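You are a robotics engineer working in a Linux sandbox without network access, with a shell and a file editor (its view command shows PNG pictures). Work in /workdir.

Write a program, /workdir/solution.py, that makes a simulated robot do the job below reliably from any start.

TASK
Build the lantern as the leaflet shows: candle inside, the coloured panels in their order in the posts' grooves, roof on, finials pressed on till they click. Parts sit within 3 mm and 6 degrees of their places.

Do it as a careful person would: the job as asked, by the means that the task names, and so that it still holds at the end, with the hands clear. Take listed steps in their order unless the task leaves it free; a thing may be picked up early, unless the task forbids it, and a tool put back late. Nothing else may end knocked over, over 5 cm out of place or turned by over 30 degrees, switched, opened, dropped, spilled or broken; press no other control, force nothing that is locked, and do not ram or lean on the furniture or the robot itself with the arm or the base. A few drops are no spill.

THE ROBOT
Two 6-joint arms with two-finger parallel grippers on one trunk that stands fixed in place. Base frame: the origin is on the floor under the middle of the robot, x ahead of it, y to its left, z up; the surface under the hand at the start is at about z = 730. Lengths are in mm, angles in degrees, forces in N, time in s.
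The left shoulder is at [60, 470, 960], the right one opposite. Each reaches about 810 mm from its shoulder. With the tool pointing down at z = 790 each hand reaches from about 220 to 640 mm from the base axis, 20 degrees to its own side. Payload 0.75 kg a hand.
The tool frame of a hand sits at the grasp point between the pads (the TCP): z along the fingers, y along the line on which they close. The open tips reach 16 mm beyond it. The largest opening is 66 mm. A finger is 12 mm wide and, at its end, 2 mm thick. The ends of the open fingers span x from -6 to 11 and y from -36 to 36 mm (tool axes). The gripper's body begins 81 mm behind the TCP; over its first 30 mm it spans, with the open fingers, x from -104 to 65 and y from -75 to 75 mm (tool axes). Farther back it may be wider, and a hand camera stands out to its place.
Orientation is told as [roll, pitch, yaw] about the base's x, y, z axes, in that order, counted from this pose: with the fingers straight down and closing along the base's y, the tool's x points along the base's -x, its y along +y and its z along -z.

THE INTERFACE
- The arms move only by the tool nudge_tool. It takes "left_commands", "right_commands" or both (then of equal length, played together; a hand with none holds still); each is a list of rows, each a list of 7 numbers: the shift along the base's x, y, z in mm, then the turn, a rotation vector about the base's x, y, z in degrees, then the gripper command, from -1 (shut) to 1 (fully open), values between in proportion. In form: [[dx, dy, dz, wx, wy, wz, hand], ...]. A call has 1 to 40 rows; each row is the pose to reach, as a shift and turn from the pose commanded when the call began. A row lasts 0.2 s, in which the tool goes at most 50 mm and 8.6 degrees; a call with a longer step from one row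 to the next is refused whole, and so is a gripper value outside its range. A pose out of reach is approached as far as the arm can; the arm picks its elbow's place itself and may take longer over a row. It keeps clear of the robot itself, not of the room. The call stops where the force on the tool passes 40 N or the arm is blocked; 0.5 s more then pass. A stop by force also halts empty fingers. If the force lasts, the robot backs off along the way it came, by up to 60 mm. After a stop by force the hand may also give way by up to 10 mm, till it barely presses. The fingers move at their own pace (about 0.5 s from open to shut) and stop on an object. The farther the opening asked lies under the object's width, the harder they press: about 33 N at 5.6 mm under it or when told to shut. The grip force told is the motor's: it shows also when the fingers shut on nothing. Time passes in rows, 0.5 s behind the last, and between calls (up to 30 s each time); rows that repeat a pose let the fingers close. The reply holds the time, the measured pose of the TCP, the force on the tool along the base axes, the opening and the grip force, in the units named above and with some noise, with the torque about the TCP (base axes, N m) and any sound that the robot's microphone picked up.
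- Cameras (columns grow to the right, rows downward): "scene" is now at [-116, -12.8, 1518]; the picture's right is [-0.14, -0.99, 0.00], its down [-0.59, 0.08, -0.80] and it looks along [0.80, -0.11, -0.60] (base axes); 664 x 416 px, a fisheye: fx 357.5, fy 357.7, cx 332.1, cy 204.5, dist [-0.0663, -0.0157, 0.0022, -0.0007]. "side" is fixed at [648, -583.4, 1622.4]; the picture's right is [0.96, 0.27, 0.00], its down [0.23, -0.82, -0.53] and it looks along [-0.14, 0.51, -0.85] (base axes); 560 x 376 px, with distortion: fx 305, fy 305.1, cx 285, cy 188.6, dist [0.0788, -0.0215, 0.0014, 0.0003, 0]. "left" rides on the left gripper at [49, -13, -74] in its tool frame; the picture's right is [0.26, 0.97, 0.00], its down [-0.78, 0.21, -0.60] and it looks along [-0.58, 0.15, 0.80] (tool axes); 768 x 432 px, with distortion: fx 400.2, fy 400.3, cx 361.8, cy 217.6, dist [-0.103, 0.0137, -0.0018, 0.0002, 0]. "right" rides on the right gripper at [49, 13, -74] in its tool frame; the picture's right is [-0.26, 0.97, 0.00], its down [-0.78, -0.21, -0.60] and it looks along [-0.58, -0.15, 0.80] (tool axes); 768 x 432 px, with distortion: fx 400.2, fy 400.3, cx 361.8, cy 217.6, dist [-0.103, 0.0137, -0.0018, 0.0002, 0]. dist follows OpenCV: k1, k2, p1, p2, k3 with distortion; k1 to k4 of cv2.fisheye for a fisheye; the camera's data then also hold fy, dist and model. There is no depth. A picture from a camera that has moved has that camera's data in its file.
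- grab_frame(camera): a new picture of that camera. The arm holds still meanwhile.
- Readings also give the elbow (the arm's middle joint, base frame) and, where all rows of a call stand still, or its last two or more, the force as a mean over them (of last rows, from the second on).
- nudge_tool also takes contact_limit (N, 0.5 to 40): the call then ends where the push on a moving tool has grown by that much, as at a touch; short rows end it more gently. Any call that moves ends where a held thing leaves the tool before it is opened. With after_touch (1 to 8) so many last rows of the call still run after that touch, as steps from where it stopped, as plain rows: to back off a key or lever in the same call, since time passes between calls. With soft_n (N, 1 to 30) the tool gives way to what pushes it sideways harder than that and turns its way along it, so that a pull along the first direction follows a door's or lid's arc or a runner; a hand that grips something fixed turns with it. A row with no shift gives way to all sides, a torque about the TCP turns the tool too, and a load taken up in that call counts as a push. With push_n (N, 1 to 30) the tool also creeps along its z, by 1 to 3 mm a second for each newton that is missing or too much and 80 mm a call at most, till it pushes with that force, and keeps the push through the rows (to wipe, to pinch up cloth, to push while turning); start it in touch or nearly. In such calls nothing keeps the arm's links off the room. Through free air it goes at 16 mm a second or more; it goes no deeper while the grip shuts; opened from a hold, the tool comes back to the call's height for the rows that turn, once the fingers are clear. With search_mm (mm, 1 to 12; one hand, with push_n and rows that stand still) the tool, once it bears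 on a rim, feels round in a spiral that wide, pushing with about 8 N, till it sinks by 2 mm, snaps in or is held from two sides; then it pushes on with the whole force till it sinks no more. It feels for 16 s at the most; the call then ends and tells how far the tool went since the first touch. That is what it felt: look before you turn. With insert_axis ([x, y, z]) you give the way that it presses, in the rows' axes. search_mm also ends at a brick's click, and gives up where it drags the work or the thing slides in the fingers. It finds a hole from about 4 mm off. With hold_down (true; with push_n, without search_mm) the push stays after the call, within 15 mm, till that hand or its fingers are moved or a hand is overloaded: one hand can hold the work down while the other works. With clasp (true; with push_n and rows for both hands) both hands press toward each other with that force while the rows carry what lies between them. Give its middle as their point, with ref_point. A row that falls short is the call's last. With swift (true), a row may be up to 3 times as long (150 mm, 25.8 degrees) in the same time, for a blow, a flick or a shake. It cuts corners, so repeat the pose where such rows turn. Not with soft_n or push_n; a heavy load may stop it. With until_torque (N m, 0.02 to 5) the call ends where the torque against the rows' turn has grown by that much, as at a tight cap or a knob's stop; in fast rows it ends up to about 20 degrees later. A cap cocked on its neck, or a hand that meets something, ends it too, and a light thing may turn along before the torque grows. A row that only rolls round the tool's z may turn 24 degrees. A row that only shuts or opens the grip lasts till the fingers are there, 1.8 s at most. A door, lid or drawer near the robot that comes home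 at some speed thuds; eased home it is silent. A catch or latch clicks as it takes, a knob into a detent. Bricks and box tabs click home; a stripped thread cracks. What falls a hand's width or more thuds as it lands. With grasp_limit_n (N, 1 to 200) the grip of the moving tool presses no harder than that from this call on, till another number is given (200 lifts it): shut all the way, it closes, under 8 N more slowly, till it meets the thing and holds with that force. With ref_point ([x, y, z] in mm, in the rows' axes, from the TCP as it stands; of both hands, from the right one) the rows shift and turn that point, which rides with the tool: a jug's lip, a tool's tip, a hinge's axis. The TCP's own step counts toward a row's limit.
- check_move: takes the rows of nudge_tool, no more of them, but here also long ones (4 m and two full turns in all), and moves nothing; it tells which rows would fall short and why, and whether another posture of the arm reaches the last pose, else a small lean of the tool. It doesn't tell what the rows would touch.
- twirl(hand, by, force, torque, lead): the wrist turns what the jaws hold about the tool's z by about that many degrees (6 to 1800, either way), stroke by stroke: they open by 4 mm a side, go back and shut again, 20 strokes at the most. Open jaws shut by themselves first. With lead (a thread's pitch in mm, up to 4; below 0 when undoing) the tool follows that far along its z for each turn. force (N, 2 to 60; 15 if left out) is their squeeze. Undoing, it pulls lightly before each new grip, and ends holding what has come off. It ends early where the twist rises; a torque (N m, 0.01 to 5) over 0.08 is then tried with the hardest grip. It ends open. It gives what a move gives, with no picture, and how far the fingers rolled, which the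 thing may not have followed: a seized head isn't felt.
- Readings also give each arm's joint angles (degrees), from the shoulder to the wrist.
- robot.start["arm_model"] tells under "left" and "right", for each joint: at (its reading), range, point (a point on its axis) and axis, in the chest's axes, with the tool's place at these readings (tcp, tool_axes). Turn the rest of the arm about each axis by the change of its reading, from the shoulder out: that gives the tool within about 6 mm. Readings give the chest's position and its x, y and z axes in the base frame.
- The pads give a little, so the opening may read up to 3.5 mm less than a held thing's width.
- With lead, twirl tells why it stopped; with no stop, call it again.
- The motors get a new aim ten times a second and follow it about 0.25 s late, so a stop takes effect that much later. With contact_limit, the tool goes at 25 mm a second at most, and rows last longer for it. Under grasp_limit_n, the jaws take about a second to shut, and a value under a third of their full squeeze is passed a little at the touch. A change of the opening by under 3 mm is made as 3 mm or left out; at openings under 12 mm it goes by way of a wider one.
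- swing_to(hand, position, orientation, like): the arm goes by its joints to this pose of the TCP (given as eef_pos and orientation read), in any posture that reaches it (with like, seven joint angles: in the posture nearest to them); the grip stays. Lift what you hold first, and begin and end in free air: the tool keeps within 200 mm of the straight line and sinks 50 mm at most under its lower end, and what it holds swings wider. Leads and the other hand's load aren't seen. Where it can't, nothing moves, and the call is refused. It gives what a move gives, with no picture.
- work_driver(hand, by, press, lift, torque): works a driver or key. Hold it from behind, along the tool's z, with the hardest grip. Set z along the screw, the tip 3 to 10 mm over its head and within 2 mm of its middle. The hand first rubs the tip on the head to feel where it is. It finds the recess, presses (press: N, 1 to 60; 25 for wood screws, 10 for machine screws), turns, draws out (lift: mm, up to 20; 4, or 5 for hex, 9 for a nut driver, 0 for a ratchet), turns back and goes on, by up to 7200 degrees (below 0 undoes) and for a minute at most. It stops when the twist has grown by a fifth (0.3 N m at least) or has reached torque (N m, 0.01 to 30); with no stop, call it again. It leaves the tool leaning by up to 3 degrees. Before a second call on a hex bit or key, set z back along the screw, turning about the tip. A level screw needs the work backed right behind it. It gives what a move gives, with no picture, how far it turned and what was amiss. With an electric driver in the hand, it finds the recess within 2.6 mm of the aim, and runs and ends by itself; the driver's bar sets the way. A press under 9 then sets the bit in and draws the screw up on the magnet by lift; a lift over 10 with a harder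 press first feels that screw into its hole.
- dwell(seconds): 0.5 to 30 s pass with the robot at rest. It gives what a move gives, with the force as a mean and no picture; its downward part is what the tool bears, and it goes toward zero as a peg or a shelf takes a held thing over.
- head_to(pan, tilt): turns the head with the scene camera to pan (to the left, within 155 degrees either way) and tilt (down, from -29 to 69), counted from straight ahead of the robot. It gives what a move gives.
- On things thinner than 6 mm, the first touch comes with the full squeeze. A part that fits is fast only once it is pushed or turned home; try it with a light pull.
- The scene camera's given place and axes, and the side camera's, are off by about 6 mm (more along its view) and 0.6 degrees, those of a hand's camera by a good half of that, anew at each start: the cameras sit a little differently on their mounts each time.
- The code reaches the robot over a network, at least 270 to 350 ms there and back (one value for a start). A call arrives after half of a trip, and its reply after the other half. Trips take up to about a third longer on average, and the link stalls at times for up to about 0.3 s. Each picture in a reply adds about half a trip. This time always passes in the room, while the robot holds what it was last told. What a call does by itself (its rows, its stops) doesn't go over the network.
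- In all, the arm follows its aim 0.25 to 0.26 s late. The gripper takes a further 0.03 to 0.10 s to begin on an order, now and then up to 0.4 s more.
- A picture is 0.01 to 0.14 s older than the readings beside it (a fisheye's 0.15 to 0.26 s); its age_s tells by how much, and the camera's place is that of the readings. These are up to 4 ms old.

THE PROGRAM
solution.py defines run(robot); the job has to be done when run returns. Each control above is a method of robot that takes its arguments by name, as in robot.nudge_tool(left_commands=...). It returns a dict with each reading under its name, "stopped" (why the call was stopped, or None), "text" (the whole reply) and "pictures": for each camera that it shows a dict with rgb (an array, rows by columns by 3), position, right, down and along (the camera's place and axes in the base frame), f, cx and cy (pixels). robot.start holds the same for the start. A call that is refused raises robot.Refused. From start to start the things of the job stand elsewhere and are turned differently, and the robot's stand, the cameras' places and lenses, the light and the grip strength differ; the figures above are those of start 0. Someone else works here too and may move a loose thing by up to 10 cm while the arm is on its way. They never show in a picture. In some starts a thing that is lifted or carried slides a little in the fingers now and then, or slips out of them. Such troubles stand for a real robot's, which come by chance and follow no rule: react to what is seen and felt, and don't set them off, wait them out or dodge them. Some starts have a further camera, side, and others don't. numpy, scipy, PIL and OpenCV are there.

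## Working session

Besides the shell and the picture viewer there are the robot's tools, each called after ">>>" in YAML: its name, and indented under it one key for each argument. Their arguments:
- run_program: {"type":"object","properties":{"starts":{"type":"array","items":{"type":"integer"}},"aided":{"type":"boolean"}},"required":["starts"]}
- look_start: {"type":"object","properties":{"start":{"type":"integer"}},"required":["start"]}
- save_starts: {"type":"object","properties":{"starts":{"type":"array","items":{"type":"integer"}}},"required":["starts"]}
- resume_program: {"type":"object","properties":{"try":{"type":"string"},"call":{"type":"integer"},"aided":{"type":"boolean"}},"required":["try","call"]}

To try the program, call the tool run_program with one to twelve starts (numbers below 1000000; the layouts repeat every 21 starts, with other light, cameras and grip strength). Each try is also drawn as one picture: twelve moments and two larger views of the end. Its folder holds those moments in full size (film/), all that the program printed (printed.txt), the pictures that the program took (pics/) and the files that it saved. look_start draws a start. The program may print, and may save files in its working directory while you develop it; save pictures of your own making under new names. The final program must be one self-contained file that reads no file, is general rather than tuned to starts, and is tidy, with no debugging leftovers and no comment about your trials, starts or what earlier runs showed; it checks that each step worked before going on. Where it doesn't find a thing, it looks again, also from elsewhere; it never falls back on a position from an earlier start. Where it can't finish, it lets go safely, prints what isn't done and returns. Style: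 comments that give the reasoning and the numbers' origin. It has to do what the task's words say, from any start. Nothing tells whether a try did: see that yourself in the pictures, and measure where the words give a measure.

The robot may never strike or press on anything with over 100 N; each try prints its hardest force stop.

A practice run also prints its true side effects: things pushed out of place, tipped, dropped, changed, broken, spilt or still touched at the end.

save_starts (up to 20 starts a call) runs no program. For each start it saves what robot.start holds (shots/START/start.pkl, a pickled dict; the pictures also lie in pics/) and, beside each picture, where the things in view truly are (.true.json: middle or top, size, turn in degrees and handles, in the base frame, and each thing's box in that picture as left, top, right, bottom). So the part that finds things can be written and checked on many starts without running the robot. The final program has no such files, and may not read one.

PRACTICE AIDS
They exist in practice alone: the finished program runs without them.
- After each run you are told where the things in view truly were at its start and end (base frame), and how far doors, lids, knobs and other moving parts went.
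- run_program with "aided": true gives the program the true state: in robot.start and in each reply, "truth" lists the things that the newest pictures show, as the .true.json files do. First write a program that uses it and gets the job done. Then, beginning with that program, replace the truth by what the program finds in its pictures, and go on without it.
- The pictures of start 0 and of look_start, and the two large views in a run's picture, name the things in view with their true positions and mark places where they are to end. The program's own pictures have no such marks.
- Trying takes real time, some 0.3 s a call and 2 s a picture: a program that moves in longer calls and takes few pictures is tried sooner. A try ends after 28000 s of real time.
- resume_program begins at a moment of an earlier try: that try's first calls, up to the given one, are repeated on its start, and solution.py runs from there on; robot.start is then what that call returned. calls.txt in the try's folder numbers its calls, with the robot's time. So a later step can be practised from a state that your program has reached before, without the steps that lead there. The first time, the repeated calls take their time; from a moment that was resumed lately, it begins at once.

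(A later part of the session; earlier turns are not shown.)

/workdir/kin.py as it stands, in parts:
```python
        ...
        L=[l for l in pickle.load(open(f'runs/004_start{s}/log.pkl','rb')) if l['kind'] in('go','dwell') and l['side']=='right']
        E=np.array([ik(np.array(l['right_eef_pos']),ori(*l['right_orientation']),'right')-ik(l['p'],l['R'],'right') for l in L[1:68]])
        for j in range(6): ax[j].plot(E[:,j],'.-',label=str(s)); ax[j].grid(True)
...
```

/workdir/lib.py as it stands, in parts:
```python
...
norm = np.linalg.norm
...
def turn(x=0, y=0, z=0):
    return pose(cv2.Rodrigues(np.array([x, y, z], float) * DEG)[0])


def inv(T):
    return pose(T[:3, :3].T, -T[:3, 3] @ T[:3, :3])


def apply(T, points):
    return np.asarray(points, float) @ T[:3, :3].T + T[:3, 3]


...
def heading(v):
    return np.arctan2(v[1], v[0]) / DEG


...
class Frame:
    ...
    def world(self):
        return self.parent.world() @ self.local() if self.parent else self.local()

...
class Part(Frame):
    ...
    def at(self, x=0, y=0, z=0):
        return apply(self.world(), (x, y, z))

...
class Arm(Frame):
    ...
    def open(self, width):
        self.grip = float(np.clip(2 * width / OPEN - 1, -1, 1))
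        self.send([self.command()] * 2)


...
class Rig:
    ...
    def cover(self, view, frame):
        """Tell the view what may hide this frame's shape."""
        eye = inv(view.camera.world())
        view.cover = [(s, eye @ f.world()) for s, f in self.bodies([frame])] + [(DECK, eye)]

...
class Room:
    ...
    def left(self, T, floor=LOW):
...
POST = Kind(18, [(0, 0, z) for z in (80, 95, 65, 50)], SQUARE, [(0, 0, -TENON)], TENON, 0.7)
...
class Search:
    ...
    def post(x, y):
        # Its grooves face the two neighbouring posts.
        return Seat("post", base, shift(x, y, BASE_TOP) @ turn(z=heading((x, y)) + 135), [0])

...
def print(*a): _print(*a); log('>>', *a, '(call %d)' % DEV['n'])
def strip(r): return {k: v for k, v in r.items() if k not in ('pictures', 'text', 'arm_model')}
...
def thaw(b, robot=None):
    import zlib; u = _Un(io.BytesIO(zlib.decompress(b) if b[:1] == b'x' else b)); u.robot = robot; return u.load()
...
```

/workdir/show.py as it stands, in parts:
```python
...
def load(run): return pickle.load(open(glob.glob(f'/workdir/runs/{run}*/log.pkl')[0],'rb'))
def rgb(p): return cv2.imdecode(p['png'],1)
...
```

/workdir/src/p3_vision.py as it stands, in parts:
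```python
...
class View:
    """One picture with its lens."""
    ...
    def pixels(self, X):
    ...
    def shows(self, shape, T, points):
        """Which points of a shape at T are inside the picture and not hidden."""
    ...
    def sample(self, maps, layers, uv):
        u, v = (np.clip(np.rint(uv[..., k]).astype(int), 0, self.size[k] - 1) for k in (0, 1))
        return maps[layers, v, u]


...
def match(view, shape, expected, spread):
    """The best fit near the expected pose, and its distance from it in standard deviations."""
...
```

View /workdir/v/a0.png

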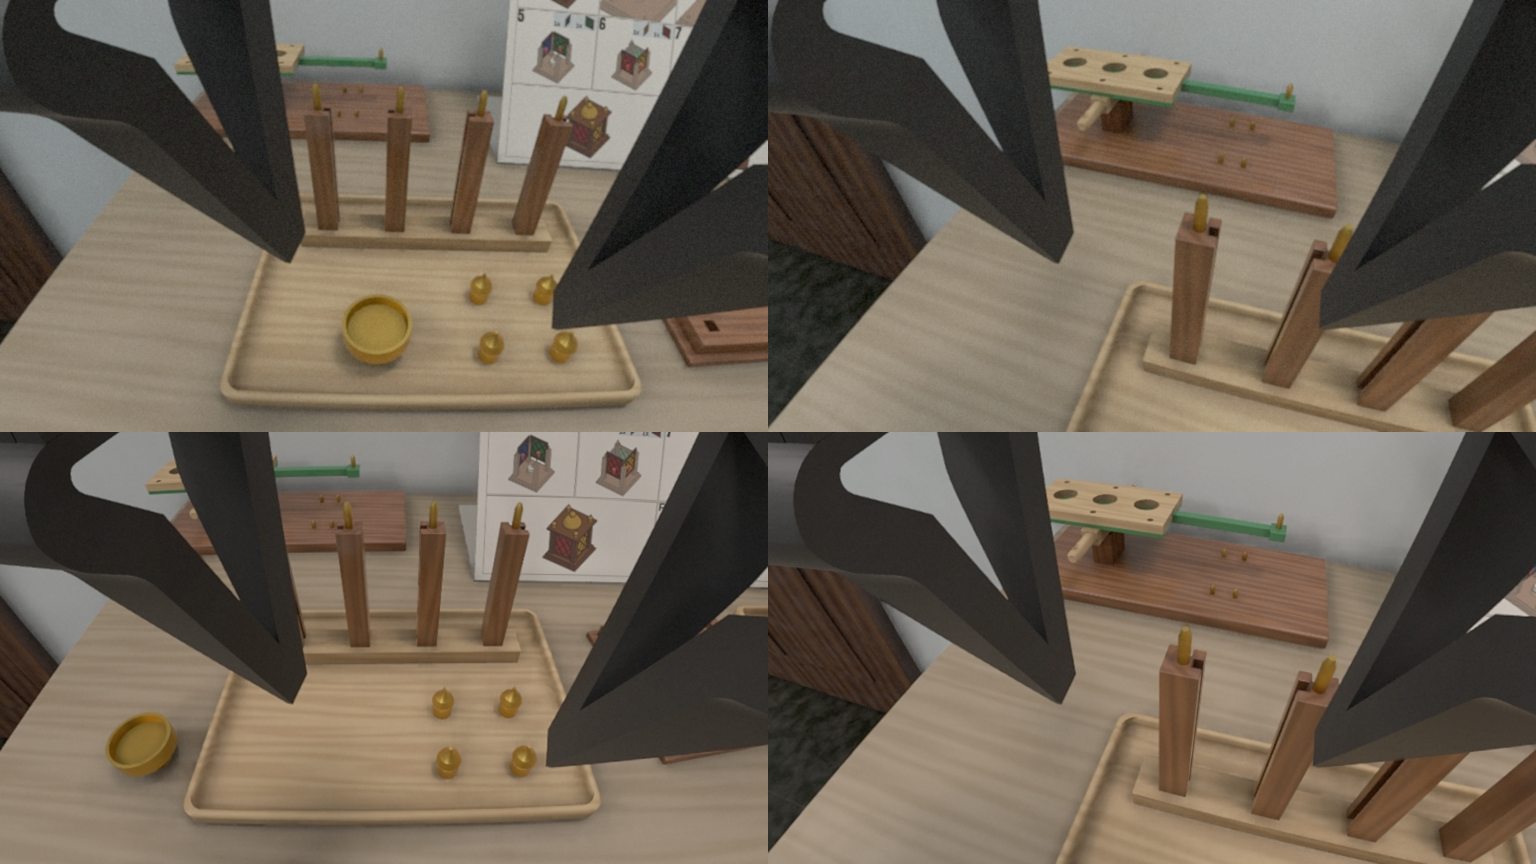

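```bash
cd /workdir && cat > q.py <<'E'
from det_test import *
import sys
D=[]
for f in sorted(glob.glob('runs/02[67]_start*')):
    L=load(os.path.basename(f)); ms=[m for m in L['marks'] if m['text']=='take post']
    for m in ms:
        i=[i for i,p in enumerate(L['pics']) if p['n']>m['n']][0]
        p=L['pics'][i]
        if p['cam'][0]=='scene': continue
        rig=thaw(p['state']); v=View(dict(p['meta'],rgb=rgb(p))); v.camera=rig.left.camera if p['cam'][0]=='left' else rig.right.camera
        for d in p['fits']:
            if d['name']!='post' or not d['ok']: continue
            T=d['T']; post=min([q for q in rig.parts if q.kind is POST],key=lambda q:norm(apply(inv(v.camera.world()),q.at())-T[:3,3])); rig.cover(v,post)
            for k in range(4):
                F=T@turn(z=90*k); eye=inv(F)[:3,3]; az=abs(heading(eye-(9,0,0)))
                if az>80: continue
                z=np.arange(10,112,3); P=np.array([[(9.2,y,zz) for zz in z] for y in (-6,0,6)])
                ok=np.all([v.shows(post.shape,T,apply(turn(z=90*k),q)) for q in P],0)
                if ok.sum()<10: continue
                b=v.sample(v.logs[None,...,0],0,v.pixels(apply(F,P[:,ok])))
                D.append((k<2,az,np.median((b[0]+b[2])/2-b[1]),np.median(np.minimum(b[0],b[2])-b[1])))
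D=np.array(D)
for g in 1,0:
    for lo in range(0,80,10):
        d=D[(D[:,0]==g)&(D[:,1]>=lo)&(D[:,1]<lo+10)]
        if len(d): print(g,lo,len(d),np.percentile(d[:,2],(0,10,50,90,100)),np.percentile(d[:,3],(0,10,50,90,100)))
E
python3 q.py
```

```text
1 0 3 [0.57 0.58 0.58 0.65 0.67] [0.55 0.55 0.57 0.62 0.64]
1 10 13 [0.57 0.57 0.61 0.63 0.65] [0.56 0.57 0.59 0.62 0.63]
1 70 14 [0.39 0.48 0.62 0.8  0.83] [0.25 0.33 0.5  0.69 0.77]
0 0 16 [-0.04 -0.02  0.    0.03  0.04] [-0.08 -0.07 -0.04 -0.02 -0.01]
0 10 63 [-0.04 -0.02  0.01  0.07  0.08] [-0.1  -0.08 -0.04  0.05  0.07]
0 20 7 [0.06 0.07 0.08 0.09 0.09] [0.04 0.04 0.04 0.05 0.05]
0 30 10 [0.06 0.07 0.08 0.08 0.09] [0.01 0.02 0.04 0.05 0.05]
0 60 16 [-0.    0.    0.02  0.03  0.04] [-0.06 -0.05 -0.03 -0.02 -0.02]
0 70 6 [0.05 0.05 0.07 0.08 0.09] [-0.04 -0.04 -0.02 -0.02 -0.02]
```

```bash
cd /workdir && grep -v '^   \(steer\|look\|peck\)' runs/027_start10/dev.txt | head -40 | cut -c1-170; python3 - <<'E'
from show import *
for r in '027_start10','027_start15':
    L=load(r); last=None
    for c in L['calls'][:140]:
        t=[t for t in c['r'].get('truth') or [] if t['name'].endswith('base')]
        if t and (last is None or np.abs(np.subtract(t[0]['centre'],last)).max()>3):
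            last=t[0]['centre']; print(r,c['n'],c['name'],c['r'].get('time'),last,t[0]['yaw'],c['r'].get('left_eef_pos'),c['r'].get('right_eef_pos'))
E
```

```text
   pic 1 fingers: True found 1.00 surprise 0.6 n 120 move [ 0.2 -0.3  0.1  0.   0.   0.2] 
   pic 3 fingers: True found 0.96 surprise 1.7 n 120 move [-0.2  2.6  4.4 -0.1  0.3 -0. ] 
== call 14 t 30: fetch_base 
   pic 5 base: True found 0.94 surprise 1.5 n 534 move [ 7.1 -1.5  2.8 -3.1 -2.3  1.6] 
   pic 6 base: True found 0.93 surprise 1.2 n 313 move [ 0.6  1.7  0.7 -0.2 -0.1  0. ] 
   pic 7 base: True found 0.96 surprise 0.6 n 199 move [-0.9  0.1 -0.3  0.1 -0.1 -0. ] 
  grip 52.7 32.6 call 30
== call 41 t 74: fetch_base 
   pic 8 base: True found 0.94 surprise 0.7 n 421 move [-0.5  0.3 -0.6 -0.1 -0.2 -0.1] 
   pic 9 base: False found 0.04 surprise 1.5 n 381 move [-3.1  0.  -0.5  0.1  0.2  0.1] 
>> Trying again: the base is not where it was (call 46)
== call 46 t 84: fetch_base 
>> FOUND base was [314. -12. 730.] [([280.0, -67.0, 741.0], -90.0, 0)] (call 49)
   pic 11 base: True found 0.88 surprise 0.9 n 335 move [ 1.7  2.8 -0.3 -0.1 -0.1 -0. ] 
   pic 12 base: True found 0.96 surprise 1.0 n 259 move [ 0.2 -0.4 -0.6  0.1  0.1  0.1] 
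   pic 13 base: True found 0.96 surprise 0.9 n 164 move [ 0.2 -0.8  0.4  0.2 -0.2 -0. ] 
  grip 52.7 32.8 call 61
== call 67 t 120: fetch_base 
   pic 14 base: True found 0.92 surprise 0.5 n 431 move [-1.2  1.2 -0.4 -0.  -0.  -0.1] 
   pic 15 base: True found 0.93 surprise 0.9 n 381 move [-1.   0.2  0.3  0.   0.2  0. ] 
   pic 16 base: True found 0.92 surprise 1.3 n 432 move [ 2.5 -8.2  6.4 -0.9 -2.1  0.3] 
   pic 17 base: True found 0.89 surprise 1.3 n 390 move [-1.2  1.6 -1.8  0.2  0.3 -0. ] 
== call 78 t 146: take holder
  plan holder [376. 204. 730.] -> [312. -11. 738.] left lean 0 pads [ 0.  0. 26.] yaws -35 -60 2.1s
   pic 18 holder: True found 0.88 surprise 0.5 n 191 move [ 0.5 -2.1 -0.6  0.  -0.1  0. ] 
   pic 18 candle: True found 0.91 surprise 1.2 n 123 move [-0.9  0.7 -2.6 -0.9 -0.2 -0. ] 
   pic 19 holder: True found 0.90 surprise 0.7 n 177 move [-0.5 -0.4  0.1  0.2  0.2 -0. ] 
  grip 47.0 33.0 call 91
== call 92 t 168: set_in holder
   watch off [-0.9 -0.6 32.5  0.3 -0.3  0.4] h 32.5 a 1.1 F [-0.1  0.7  0.9] call 94
   pic 20 base: True found 0.91 surprise 0.7 n 480 move [-0.7  0.2  0.6  0.   0.1 -0.1] 
   pic 21 base: True found 0.94 surprise 0.5 n 177 move [ 0.1 -0.   0.2 -0.1 -0.   0.2] 
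   pic 20 holder: True found 0.88 surprise 0.8 n 152 move [ 0.5  0.4  0.3  1.  -0.6  0. ] 
   pic 21 holder: True found 0.84 surprise 2.1 n 176 move [-0.3 -0.2 -0.  -0.6  0.2 -0. ] 
   pic 22 base: True found 0.90 surprise 0.9 n 462 move [-0.3 -0.1  0.1  0.   0.   0. ] 
   pic 23 base: True found 0.92 surprise 1.1 n 162 move [ 0.2 -0.1  0.1 -0.  -0.1 -0. ] 
   pic 22 holder: True found 0.81 surprise 1.1 n 150 move [-0.1 -0.2  0.1 -0.4  0.2  0. ] 
   pic 23 holder: True found 0.83 surprise 0.3 n 176 move [ 0.   0.  -0.  -0.1  0.  -0. ] 
   pic 24 base: True found 0.89 surprise 1.6 n 448 move [ 0.2  1.4  0.3  0.1 -0.  -0.2] 
   pic 25 base: True found 0.83 surprise 1.3 n 161 move [-0.1  0.4 -0.   0.1 -0.1  0.1] 
027_start10 1 nudge_tool 2.4 [535.0, -117.0, 741.0] -89.0 [291.1, 339.6, 1035.9] [272.8, -99.7, 1070.3]
027_start10 31 nudge_tool 55.1 [493.0, -119.0, 741.0] -89.0 [288.8, 342.3, 1033.3] [453.6, -113.6, 757.0]
027_start10 32 nudge_tool 57.2 [443.0, -118.0, 741.0] -89.0 [288.7, 342.3, 1033.4] [403.8, -112.9, 756.5]
027_start10 33 nudge_tool 59.2 [401.0, -117.0, 743.0] -89.0 [288.7, 342.3, 1033.5] [362.1, -112.1, 758.3]
027_start10 34 nudge_tool 61.2 [358.0, -117.0, 746.0] -89.0 [288.7, 342.3, 1033.5] [319.3, -111.5, 760.8]
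027_start10 35 nudge_tool 63.2 [313.0, -117.0, 747.0] -89.0 [288.7, 342.3, 1033.6] [273.9, -111.6, 761.3]
027_start10 36 nudge_tool 65.1 [313.0, -86.0, 745.0] -90.0 [288.6, 342.4, 1033.7] [274.1, -80.3, 759.8]
027_start10 37 nudge_tool 66.9 [313.0, -49.0, 744.0] -90.0 [288.6, 342.4, 1033.7] [274.0, -43.1, 757.8]
027_start10 38 nudge_tool 68.8 [313.0, -14.0, 744.0] -90.0 [288.6, 342.4, 1033.8] [274.4, -8.3, 758.4]
027_start10 46 grab_frame None [280.0, -67.0, 741.0] -90.0 None None
027_start10 62 nudge_tool 111.5 [311.0, -66.0, 741.0] -90.0 [288.4, 342.6, 1034.4] [313.9, -104.9, 757.8]
027_start10 63 nudge_tool 113.1 [315.0, -42.0, 741.0] -90.0 [288.3, 342.6, 1034.4] [318.4, -80.1, 755.8]
027_start10 64 nudge_tool 114.7 [312.0, -13.0, 741.0] -90.0 [288.3, 342.6, 1034.4] [315.7, -51.4, 755.4]
027_start15 1 nudge_tool 2.2 [543.0, -103.0, 741.0] -92.0 [292.5, 338.1, 1034.4] [386.2, -159.0, 967.4]
027_start15 19 nudge_tool 40.6 [486.0, -95.0, 741.0] -92.0 [289.7, 343.4, 1032.3] [501.4, -104.8, 805.6]
027_start15 20 grab_frame None [444.0, -89.0, 741.0] -90.0 None None
027_start15 40 nudge_tool 72.6 [404.0, -92.0, 741.0] -91.0 [289.4, 343.7, 1033.1] [404.6, -133.9, 759.0]
027_start15 41 nudge_tool 74.6 [358.0, -86.0, 741.0] -91.0 [289.4, 343.7, 1033.2] [359.4, -128.0, 759.1]
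027_start15 42 nudge_tool 76.7 [314.0, -89.0, 742.0] -90.0 [289.4, 343.7, 1033.2] [316.2, -130.3, 759.9]
027_start15 43 nudge_tool 78.5 [315.0, -53.0, 743.0] -90.0 [289.5, 343.8, 1033.2] [316.1, -95.2, 759.8]
027_start15 44 nudge_tool 80.6 [315.0, -11.0, 742.0] -91.0 [289.4, 343.8, 1033.2] [316.7, -52.9, 759.0]
```

```bash
cd /workdir && cat runs/02[67]*/dev.txt | grep -o 'heard .*' | sed 's/[0-9.]\+/N/g' | sort | uniq -c | sort -rn | cut -c1-200; python3 - <<'E'
import glob,re,collections,numpy as np
S=collections.defaultdict(list)
for f in glob.glob('runs/02[67]*/dev.txt'):
    step=''
    for l in open(f):
        if l.startswith('=='): step=l.split(': ')[1].strip()
        m=re.match(r'\s+pic (\d+) (.*): (True|False) found (\S+) surprise (\S+) n (\d+)',l)
        if m:
            S[m[2].split()[-1]].append((m[3]=='True',float(m[4]),float(m[5]),int(m[6])))
            if m[3]=='False' and 'start10' not in f: print(f[5:16],step,l.strip()[:62])
for k,v in S.items():
    v=np.array(v); t=v[v[:,0]==1]; print(k,len(t),'found',np.percentile(t[:,1],(0,1,5,50)),'surprise',np.percentile(t[:,2],(50,99,100)),'false',len(v)-len(t))
E
```

```text
     61 heard snap stopped None
     28 heard None stopped stopped in row N (left hand): the held thing left the tool; the commanded pose is now the measured one
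     19 heard None stopped stopped in row N (right hand): the held thing left the tool; the commanded pose is now the measured one
      3 heard None stopped stopped in row N (right hand): the arm was blocked; the commanded pose is now the measured one
      1 heard thud stopped None
      1 heard snap stopped stopped in row N (left hand): the held thing left the tool; the commanded pose is now the measured one
      1 heard pop stopped stopped in row N (left hand): the force on the tool passed its limit at N N (the readings are from after the stop); the commanded pose is now the measured one
      1 heard None stopped stopped in row N (right hand): the arm was blocked (upper arm on something outside); the commanded pose is now the measured one
027_start16 set_in green panel pic 98 post: False found 0.59 surprise 8.0 n 158 move [-0.1  1
027_start16 set_in green panel pic 98 post: False found 0.76 surprise 9.1 n 212 move [ 1.5  0
027_start16 set_in red panel pic 120 post: False found 0.75 surprise 5.2 n 178 move [ 0.3  
027_start16 set_in roof pic 123 post: False found 0.46 surprise 0.3 n 79 move [-0.   0
027_start16 set_in roof pic 125 post: False found 0.17 surprise 0.4 n 21 move [-0.2  0
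027_start16 set_in finial pic 145 finial: False found 0.89 surprise 5.5 n 73 move [ 0.4 
027_start16 set_in finial pic 147 finial: False found 0.78 surprise 7.5 n 74 move [ 0.1 
026_start6/ set_in blue panel pic 84 post: False found 0.79 surprise 6.7 n 232 move [-0.   0
026_start6/ set_in green panel pic 91 post: False found 0.68 surprise 5.8 n 373 move [-0.2 -0
026_start6/ set_in green panel pic 93 post: False found 0.20 surprise 1.4 n 386 move [ 0.2  0
026_start6/ set_in green panel pic 94 post: False found 0.20 surprise 0.8 n 363 move [ 0.  -0
026_start6/ set_in green panel pic 94 green panel: False found 0.23 surprise 0.8 n 334 move [
026_start6/ set_in green panel pic 95 post: False found 0.76 surprise 5.5 n 276 move [ 0.5  0
026_start6/ set_in green panel pic 97 post: False found 0.20 surprise 1.1 n 384 move [ 0.1 -0
026_start6/ set_in green panel pic 98 post: False found 0.29 surprise 1.9 n 364 move [-0.  -0
026_start6/ set_in green panel pic 99 post: False found 0.79 surprise 5.6 n 469 move [ 0.4 -0
026_start6/ set_in red panel pic 128 post: False found 0.45 surprise 0.2 n 164 move [-0.   
026_start6/ set_in red panel pic 129 post: False found 0.43 surprise 0.9 n 144 move [ 0.1  
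026_start6/ set_in red panel pic 130 post: False found 0.19 surprise 3.0 n 163 move [ 0.3 -
026_start6/ set_in red panel pic 143 post: False found 0.46 surprise 0.3 n 40 move [-0.2  0
026_start6/ set_in red panel pic 153 red panel: False found 0.38 surprise 3.8 n 285 move [ 
026_start6/ set_in red panel pic 155 post: False found 0.34 surprise 2.1 n 203 move [ 0.1 -
026_start6/ set_in red panel pic 156 post: False found 0.18 surprise 1.0 n 179 move [ 0.1 -
026_start6/ set_in roof pic 170 post: False found 0.29 surprise 1.4 n 68 move [-0.3  0
026_start6/ set_in roof pic 176 post: False found 0.13 surprise 0.3 n 20 move [-0.2  0
026_start6/ set_in finial pic 201 finial: False found 0.89 surprise 6.1 n 64 move [-2.3 
026_start6/ set_in finial pic 208 finial: False found 0.82 surprise 5.1 n 72 move [ 1.3 
026_start1/ take holder pic 13 holder: False found 0.02 surprise 0.8 n 178 move [-1.  
026_start1/ set_in roof pic 127 post: False found 0.42 surprise 1.7 n 59 move [ 1.8 -0
026_start1/ set_in finial pic 149 finial: False found 0.86 surprise 5.6 n 76 move [ 0.4 
026_start8/ set_in post pic 45 post: False found 0.41 surprise 0.8 n 256 move [ 0.4  0
026_start8/ set_in blue panel pic 105 post: False found 0.29 surprise 1.6 n 226 move [ 0.4  
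026_start8/ set_in finial pic 164 roof: False found 0.73 surprise 6.1 n 164 move [ 0.5  
027_start13 take holder pic 13 holder: False found 0.02 surprise 0.7 n 180 move [ 1.3 
027_start13 set_in roof pic 141 post: False found 0.24 surprise 0.6 n 58 move [ 0.1 -0
027_start11 set_in roof pic 122 post: False found 0.07 surprise 0.5 n 52 move [ 0.2 -0
027_start12 set_in green panel pic 97 post: False found 0.74 surprise 8.4 n 243 move [-0.3  0
027_start12 set_in roof pic 122 post: False found 0.21 surprise 0.2 n 59 move [-0.  -0
027_start12 set_in finial pic 170 post: False found 0.22 surprise 2.2 n 113 move [ 0.1  
027_start19 set_in red panel pic 127 post: False found 0.44 surprise 2.5 n 111 move [-0.2  
027_start19 set_in roof pic 130 post: False found 0.27 surprise 1.3 n 73 move [-0.2  0
027_start19 set_in roof pic 132 post: False found 0.20 surprise 1.7 n 24 move [-0.3  0
026_start4/ take candle pic 21 post: False found 0.43 surprise 1.3 n 92 move [ 3.8  2.
026_start4/ set_in candle pic 29 holder: False found 0.37 surprise 1.9 n 135 move [ 0.  
026_start4/ set_in green panel pic 109 post: False found 0.59 surprise 8.1 n 230 move [ 0.1 -
026_start4/ set_in green panel pic 115 base: False found 0.47 surprise 0.2 n 91 move [-0.1  0
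026_start4/ set_in yellow panel pic 122 post: False found 0.70 surprise 5.2 n 322 move [-1.4  
026_start4/ set_in roof pic 142 post: False found 0.34 surprise 1.5 n 50 move [ 0.2 -0
026_start4/ set_in roof pic 144 post: False found 0.20 surprise 1.7 n 25 move [-0.4  0
026_start4/ set_in roof pic 156 post: False found 0.06 surprise 1.5 n 18 move [ 0.9 -0
026_start4/ take finial pic 164 finial: False found 0.03 surprise 1.5 n 88 move [-1.3 
026_start4/ set_in finial pic 189 finial: False found 0.27 surprise 2.8 n 74 move [ 0.7 
026_start4/ set_in finial pic 190 post: False found 0.24 surprise 0.7 n 119 move [-0.1  
026_start4/ set_in finial pic 191 finial: False found 0.29 surprise 3.1 n 82 move [ 0.7 
026_start4/ set_in finial pic 192 post: False found 0.39 surprise 1.1 n 107 move [-0.1  
026_start7/ set_in blue panel pic 89 post: False found 0.34 surprise 3.4 n 253 move [ 0.4  0
026_start7/ set_in green panel pic 101 post: False found 0.15 surprise 1.0 n 252 move [-0.   
026_start7/ set_in roof pic 126 post: False found 0.15 surprise 1.1 n 49 move [-0.5  0
026_start7/ take finial pic 136 finial: False found 0.00 surprise 0.0 n 76 move [-0.  
027_start15 fetch_base pic 7 base: False found 0.14 surprise 5.2 n 266 move [0.8 8.4 
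027_start15 set_in post pic 70 post: False found 0.71 surprise 5.1 n 330 move [ 2.1 -0
027_start15 set_in yellow panel pic 115 post: False found 0.82 surprise 6.8 n 246 move [-0.5 -
027_start15 set_in roof pic 136 post: False found 0.14 surprise 2.6 n 80 move [-3.   0
027_start15 set_in roof pic 138 post: False found 0.14 surprise 1.4 n 27 move [-0.6  0
027_start15 set_in roof pic 142 post: False found 0.20 surprise 3.1 n 21 move [ 2.2 -1
026_start5/ set_in blue panel pic 80 post: False found 0.49 surprise 3.0 n 311 move [ 0.  -0
026_start5/ set_in green panel pic 95 base: False found 0.48 surprise 0.3 n 101 move [ 0.1 -0
026_start5/ set_in green panel pic 97 base: False found 0.42 surprise 0.2 n 95 move [ 0.   0.
026_start5/ set_in green panel pic 98 post: False found 0.79 surprise 5.3 n 226 move [ 0.3  0
026_start5/ set_in red panel pic 120 post: False found 0.86 surprise 7.5 n 136 move [ 5.2 -
026_start5/ set_in roof pic 123 post: False found 0.33 surprise 1.5 n 43 move [-0.6  0
026_start5/ take finial pic 141 finial: False found 0.00 surprise 0.0 n 84 move [ 0.  
026_start5/ set_in finial pic 158 finial: False found 0.85 surprise 5.4 n 83 move [-0.2 
027_start9/ set_in green panel pic 104 post: False found 0.56 surprise 5.2 n 235 move [-0.   
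027_start9/ set_in roof pic 130 post: False found 0.15 surprise 1.6 n 46 move [ 0.3 -0
027_start9/ set_in roof pic 132 post: False found 0.07 surprise 0.7 n 30 move [ 0.1 -0
027_start18 set_in green panel pic 99 post: False found 0.85 surprise 5.6 n 172 move [ 0.4  1
027_start18 set_in green panel pic 99 post: False found 0.36 surprise 1.4 n 227 move [ 0.4  0
027_start18 set_in roof pic 124 post: False found 0.50 surprise 1.1 n 59 move [-0.2  0
027_start18 set_in finial pic 154 finial: False found 0.85 surprise 6.4 n 71 move [ 0.6 
027_start18 set_in finial pic 156 roof: False found 0.71 surprise 5.8 n 166 move [ 0.1 -
027_start17 set_in green panel pic 105 post: False found 0.76 surprise 5.6 n 263 move [-0.   
027_start17 set_in green panel pic 107 post: False found 0.22 surprise 1.4 n 250 move [ 0.2  
027_start17 set_in yellow panel pic 110 post: False found 0.65 surprise 5.9 n 376 move [ 1.1  
027_start17 set_in yellow panel pic 111 post: False found 0.67 surprise 5.6 n 370 move [ 0.7  
027_start17 set_in yellow panel pic 112 post: False found 0.65 surprise 5.7 n 364 move [ 0.8 -
027_start17 set_in yellow panel pic 112 post: False found 0.80 surprise 6.5 n 241 move [-0.4 -
027_start17 set_in yellow panel pic 113 post: False found 0.91 surprise 5.0 n 246 move [ 0.3 -
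027_start17 set_in roof pic 137 post: False found 0.24 surprise 1.2 n 60 move [-0.3  0
027_start17 set_in finial pic 157 finial: False found 0.37 surprise 3.7 n 81 move [ 0.8 
027_start17 set_in finial pic 159 finial: False found 0.29 surprise 1.7 n 85 move [ 0.1 
027_start17 set_in finial pic 161 finial: False found 0.78 surprise 5.3 n 71 move [-0.8 
fingers 32 found [0.73   0.7641 0.8565 0.995 ] surprise [1.7   3.583 3.8  ] false 0
base 1984 found [0.52 0.6  0.68 0.85] surprise [0.7 2.2 4.7] false 10
holder 267 found [0.63  0.73  0.773 0.86 ] surprise [0.9   3.768 4.7  ] false 3
candle 153 found [0.7    0.7404 0.776  0.92  ] surprise [1.4 3.5 3.5] false 0
post 2822 found [0.51 0.58 0.64 0.8 ] surprise [1.1   3.879 5.   ] false 76
finial 801 found [0.56 0.68 0.75 0.9 ] surprise [1.  4.2 5. ] false 22
panel 891 found [0.57 0.65 0.7  0.81] surprise [1.1  3.72 4.5 ] false 3
roof 704 found [0.51   0.5903 0.65   0.75  ] surprise [1.2 4.  4.9] false 9
```

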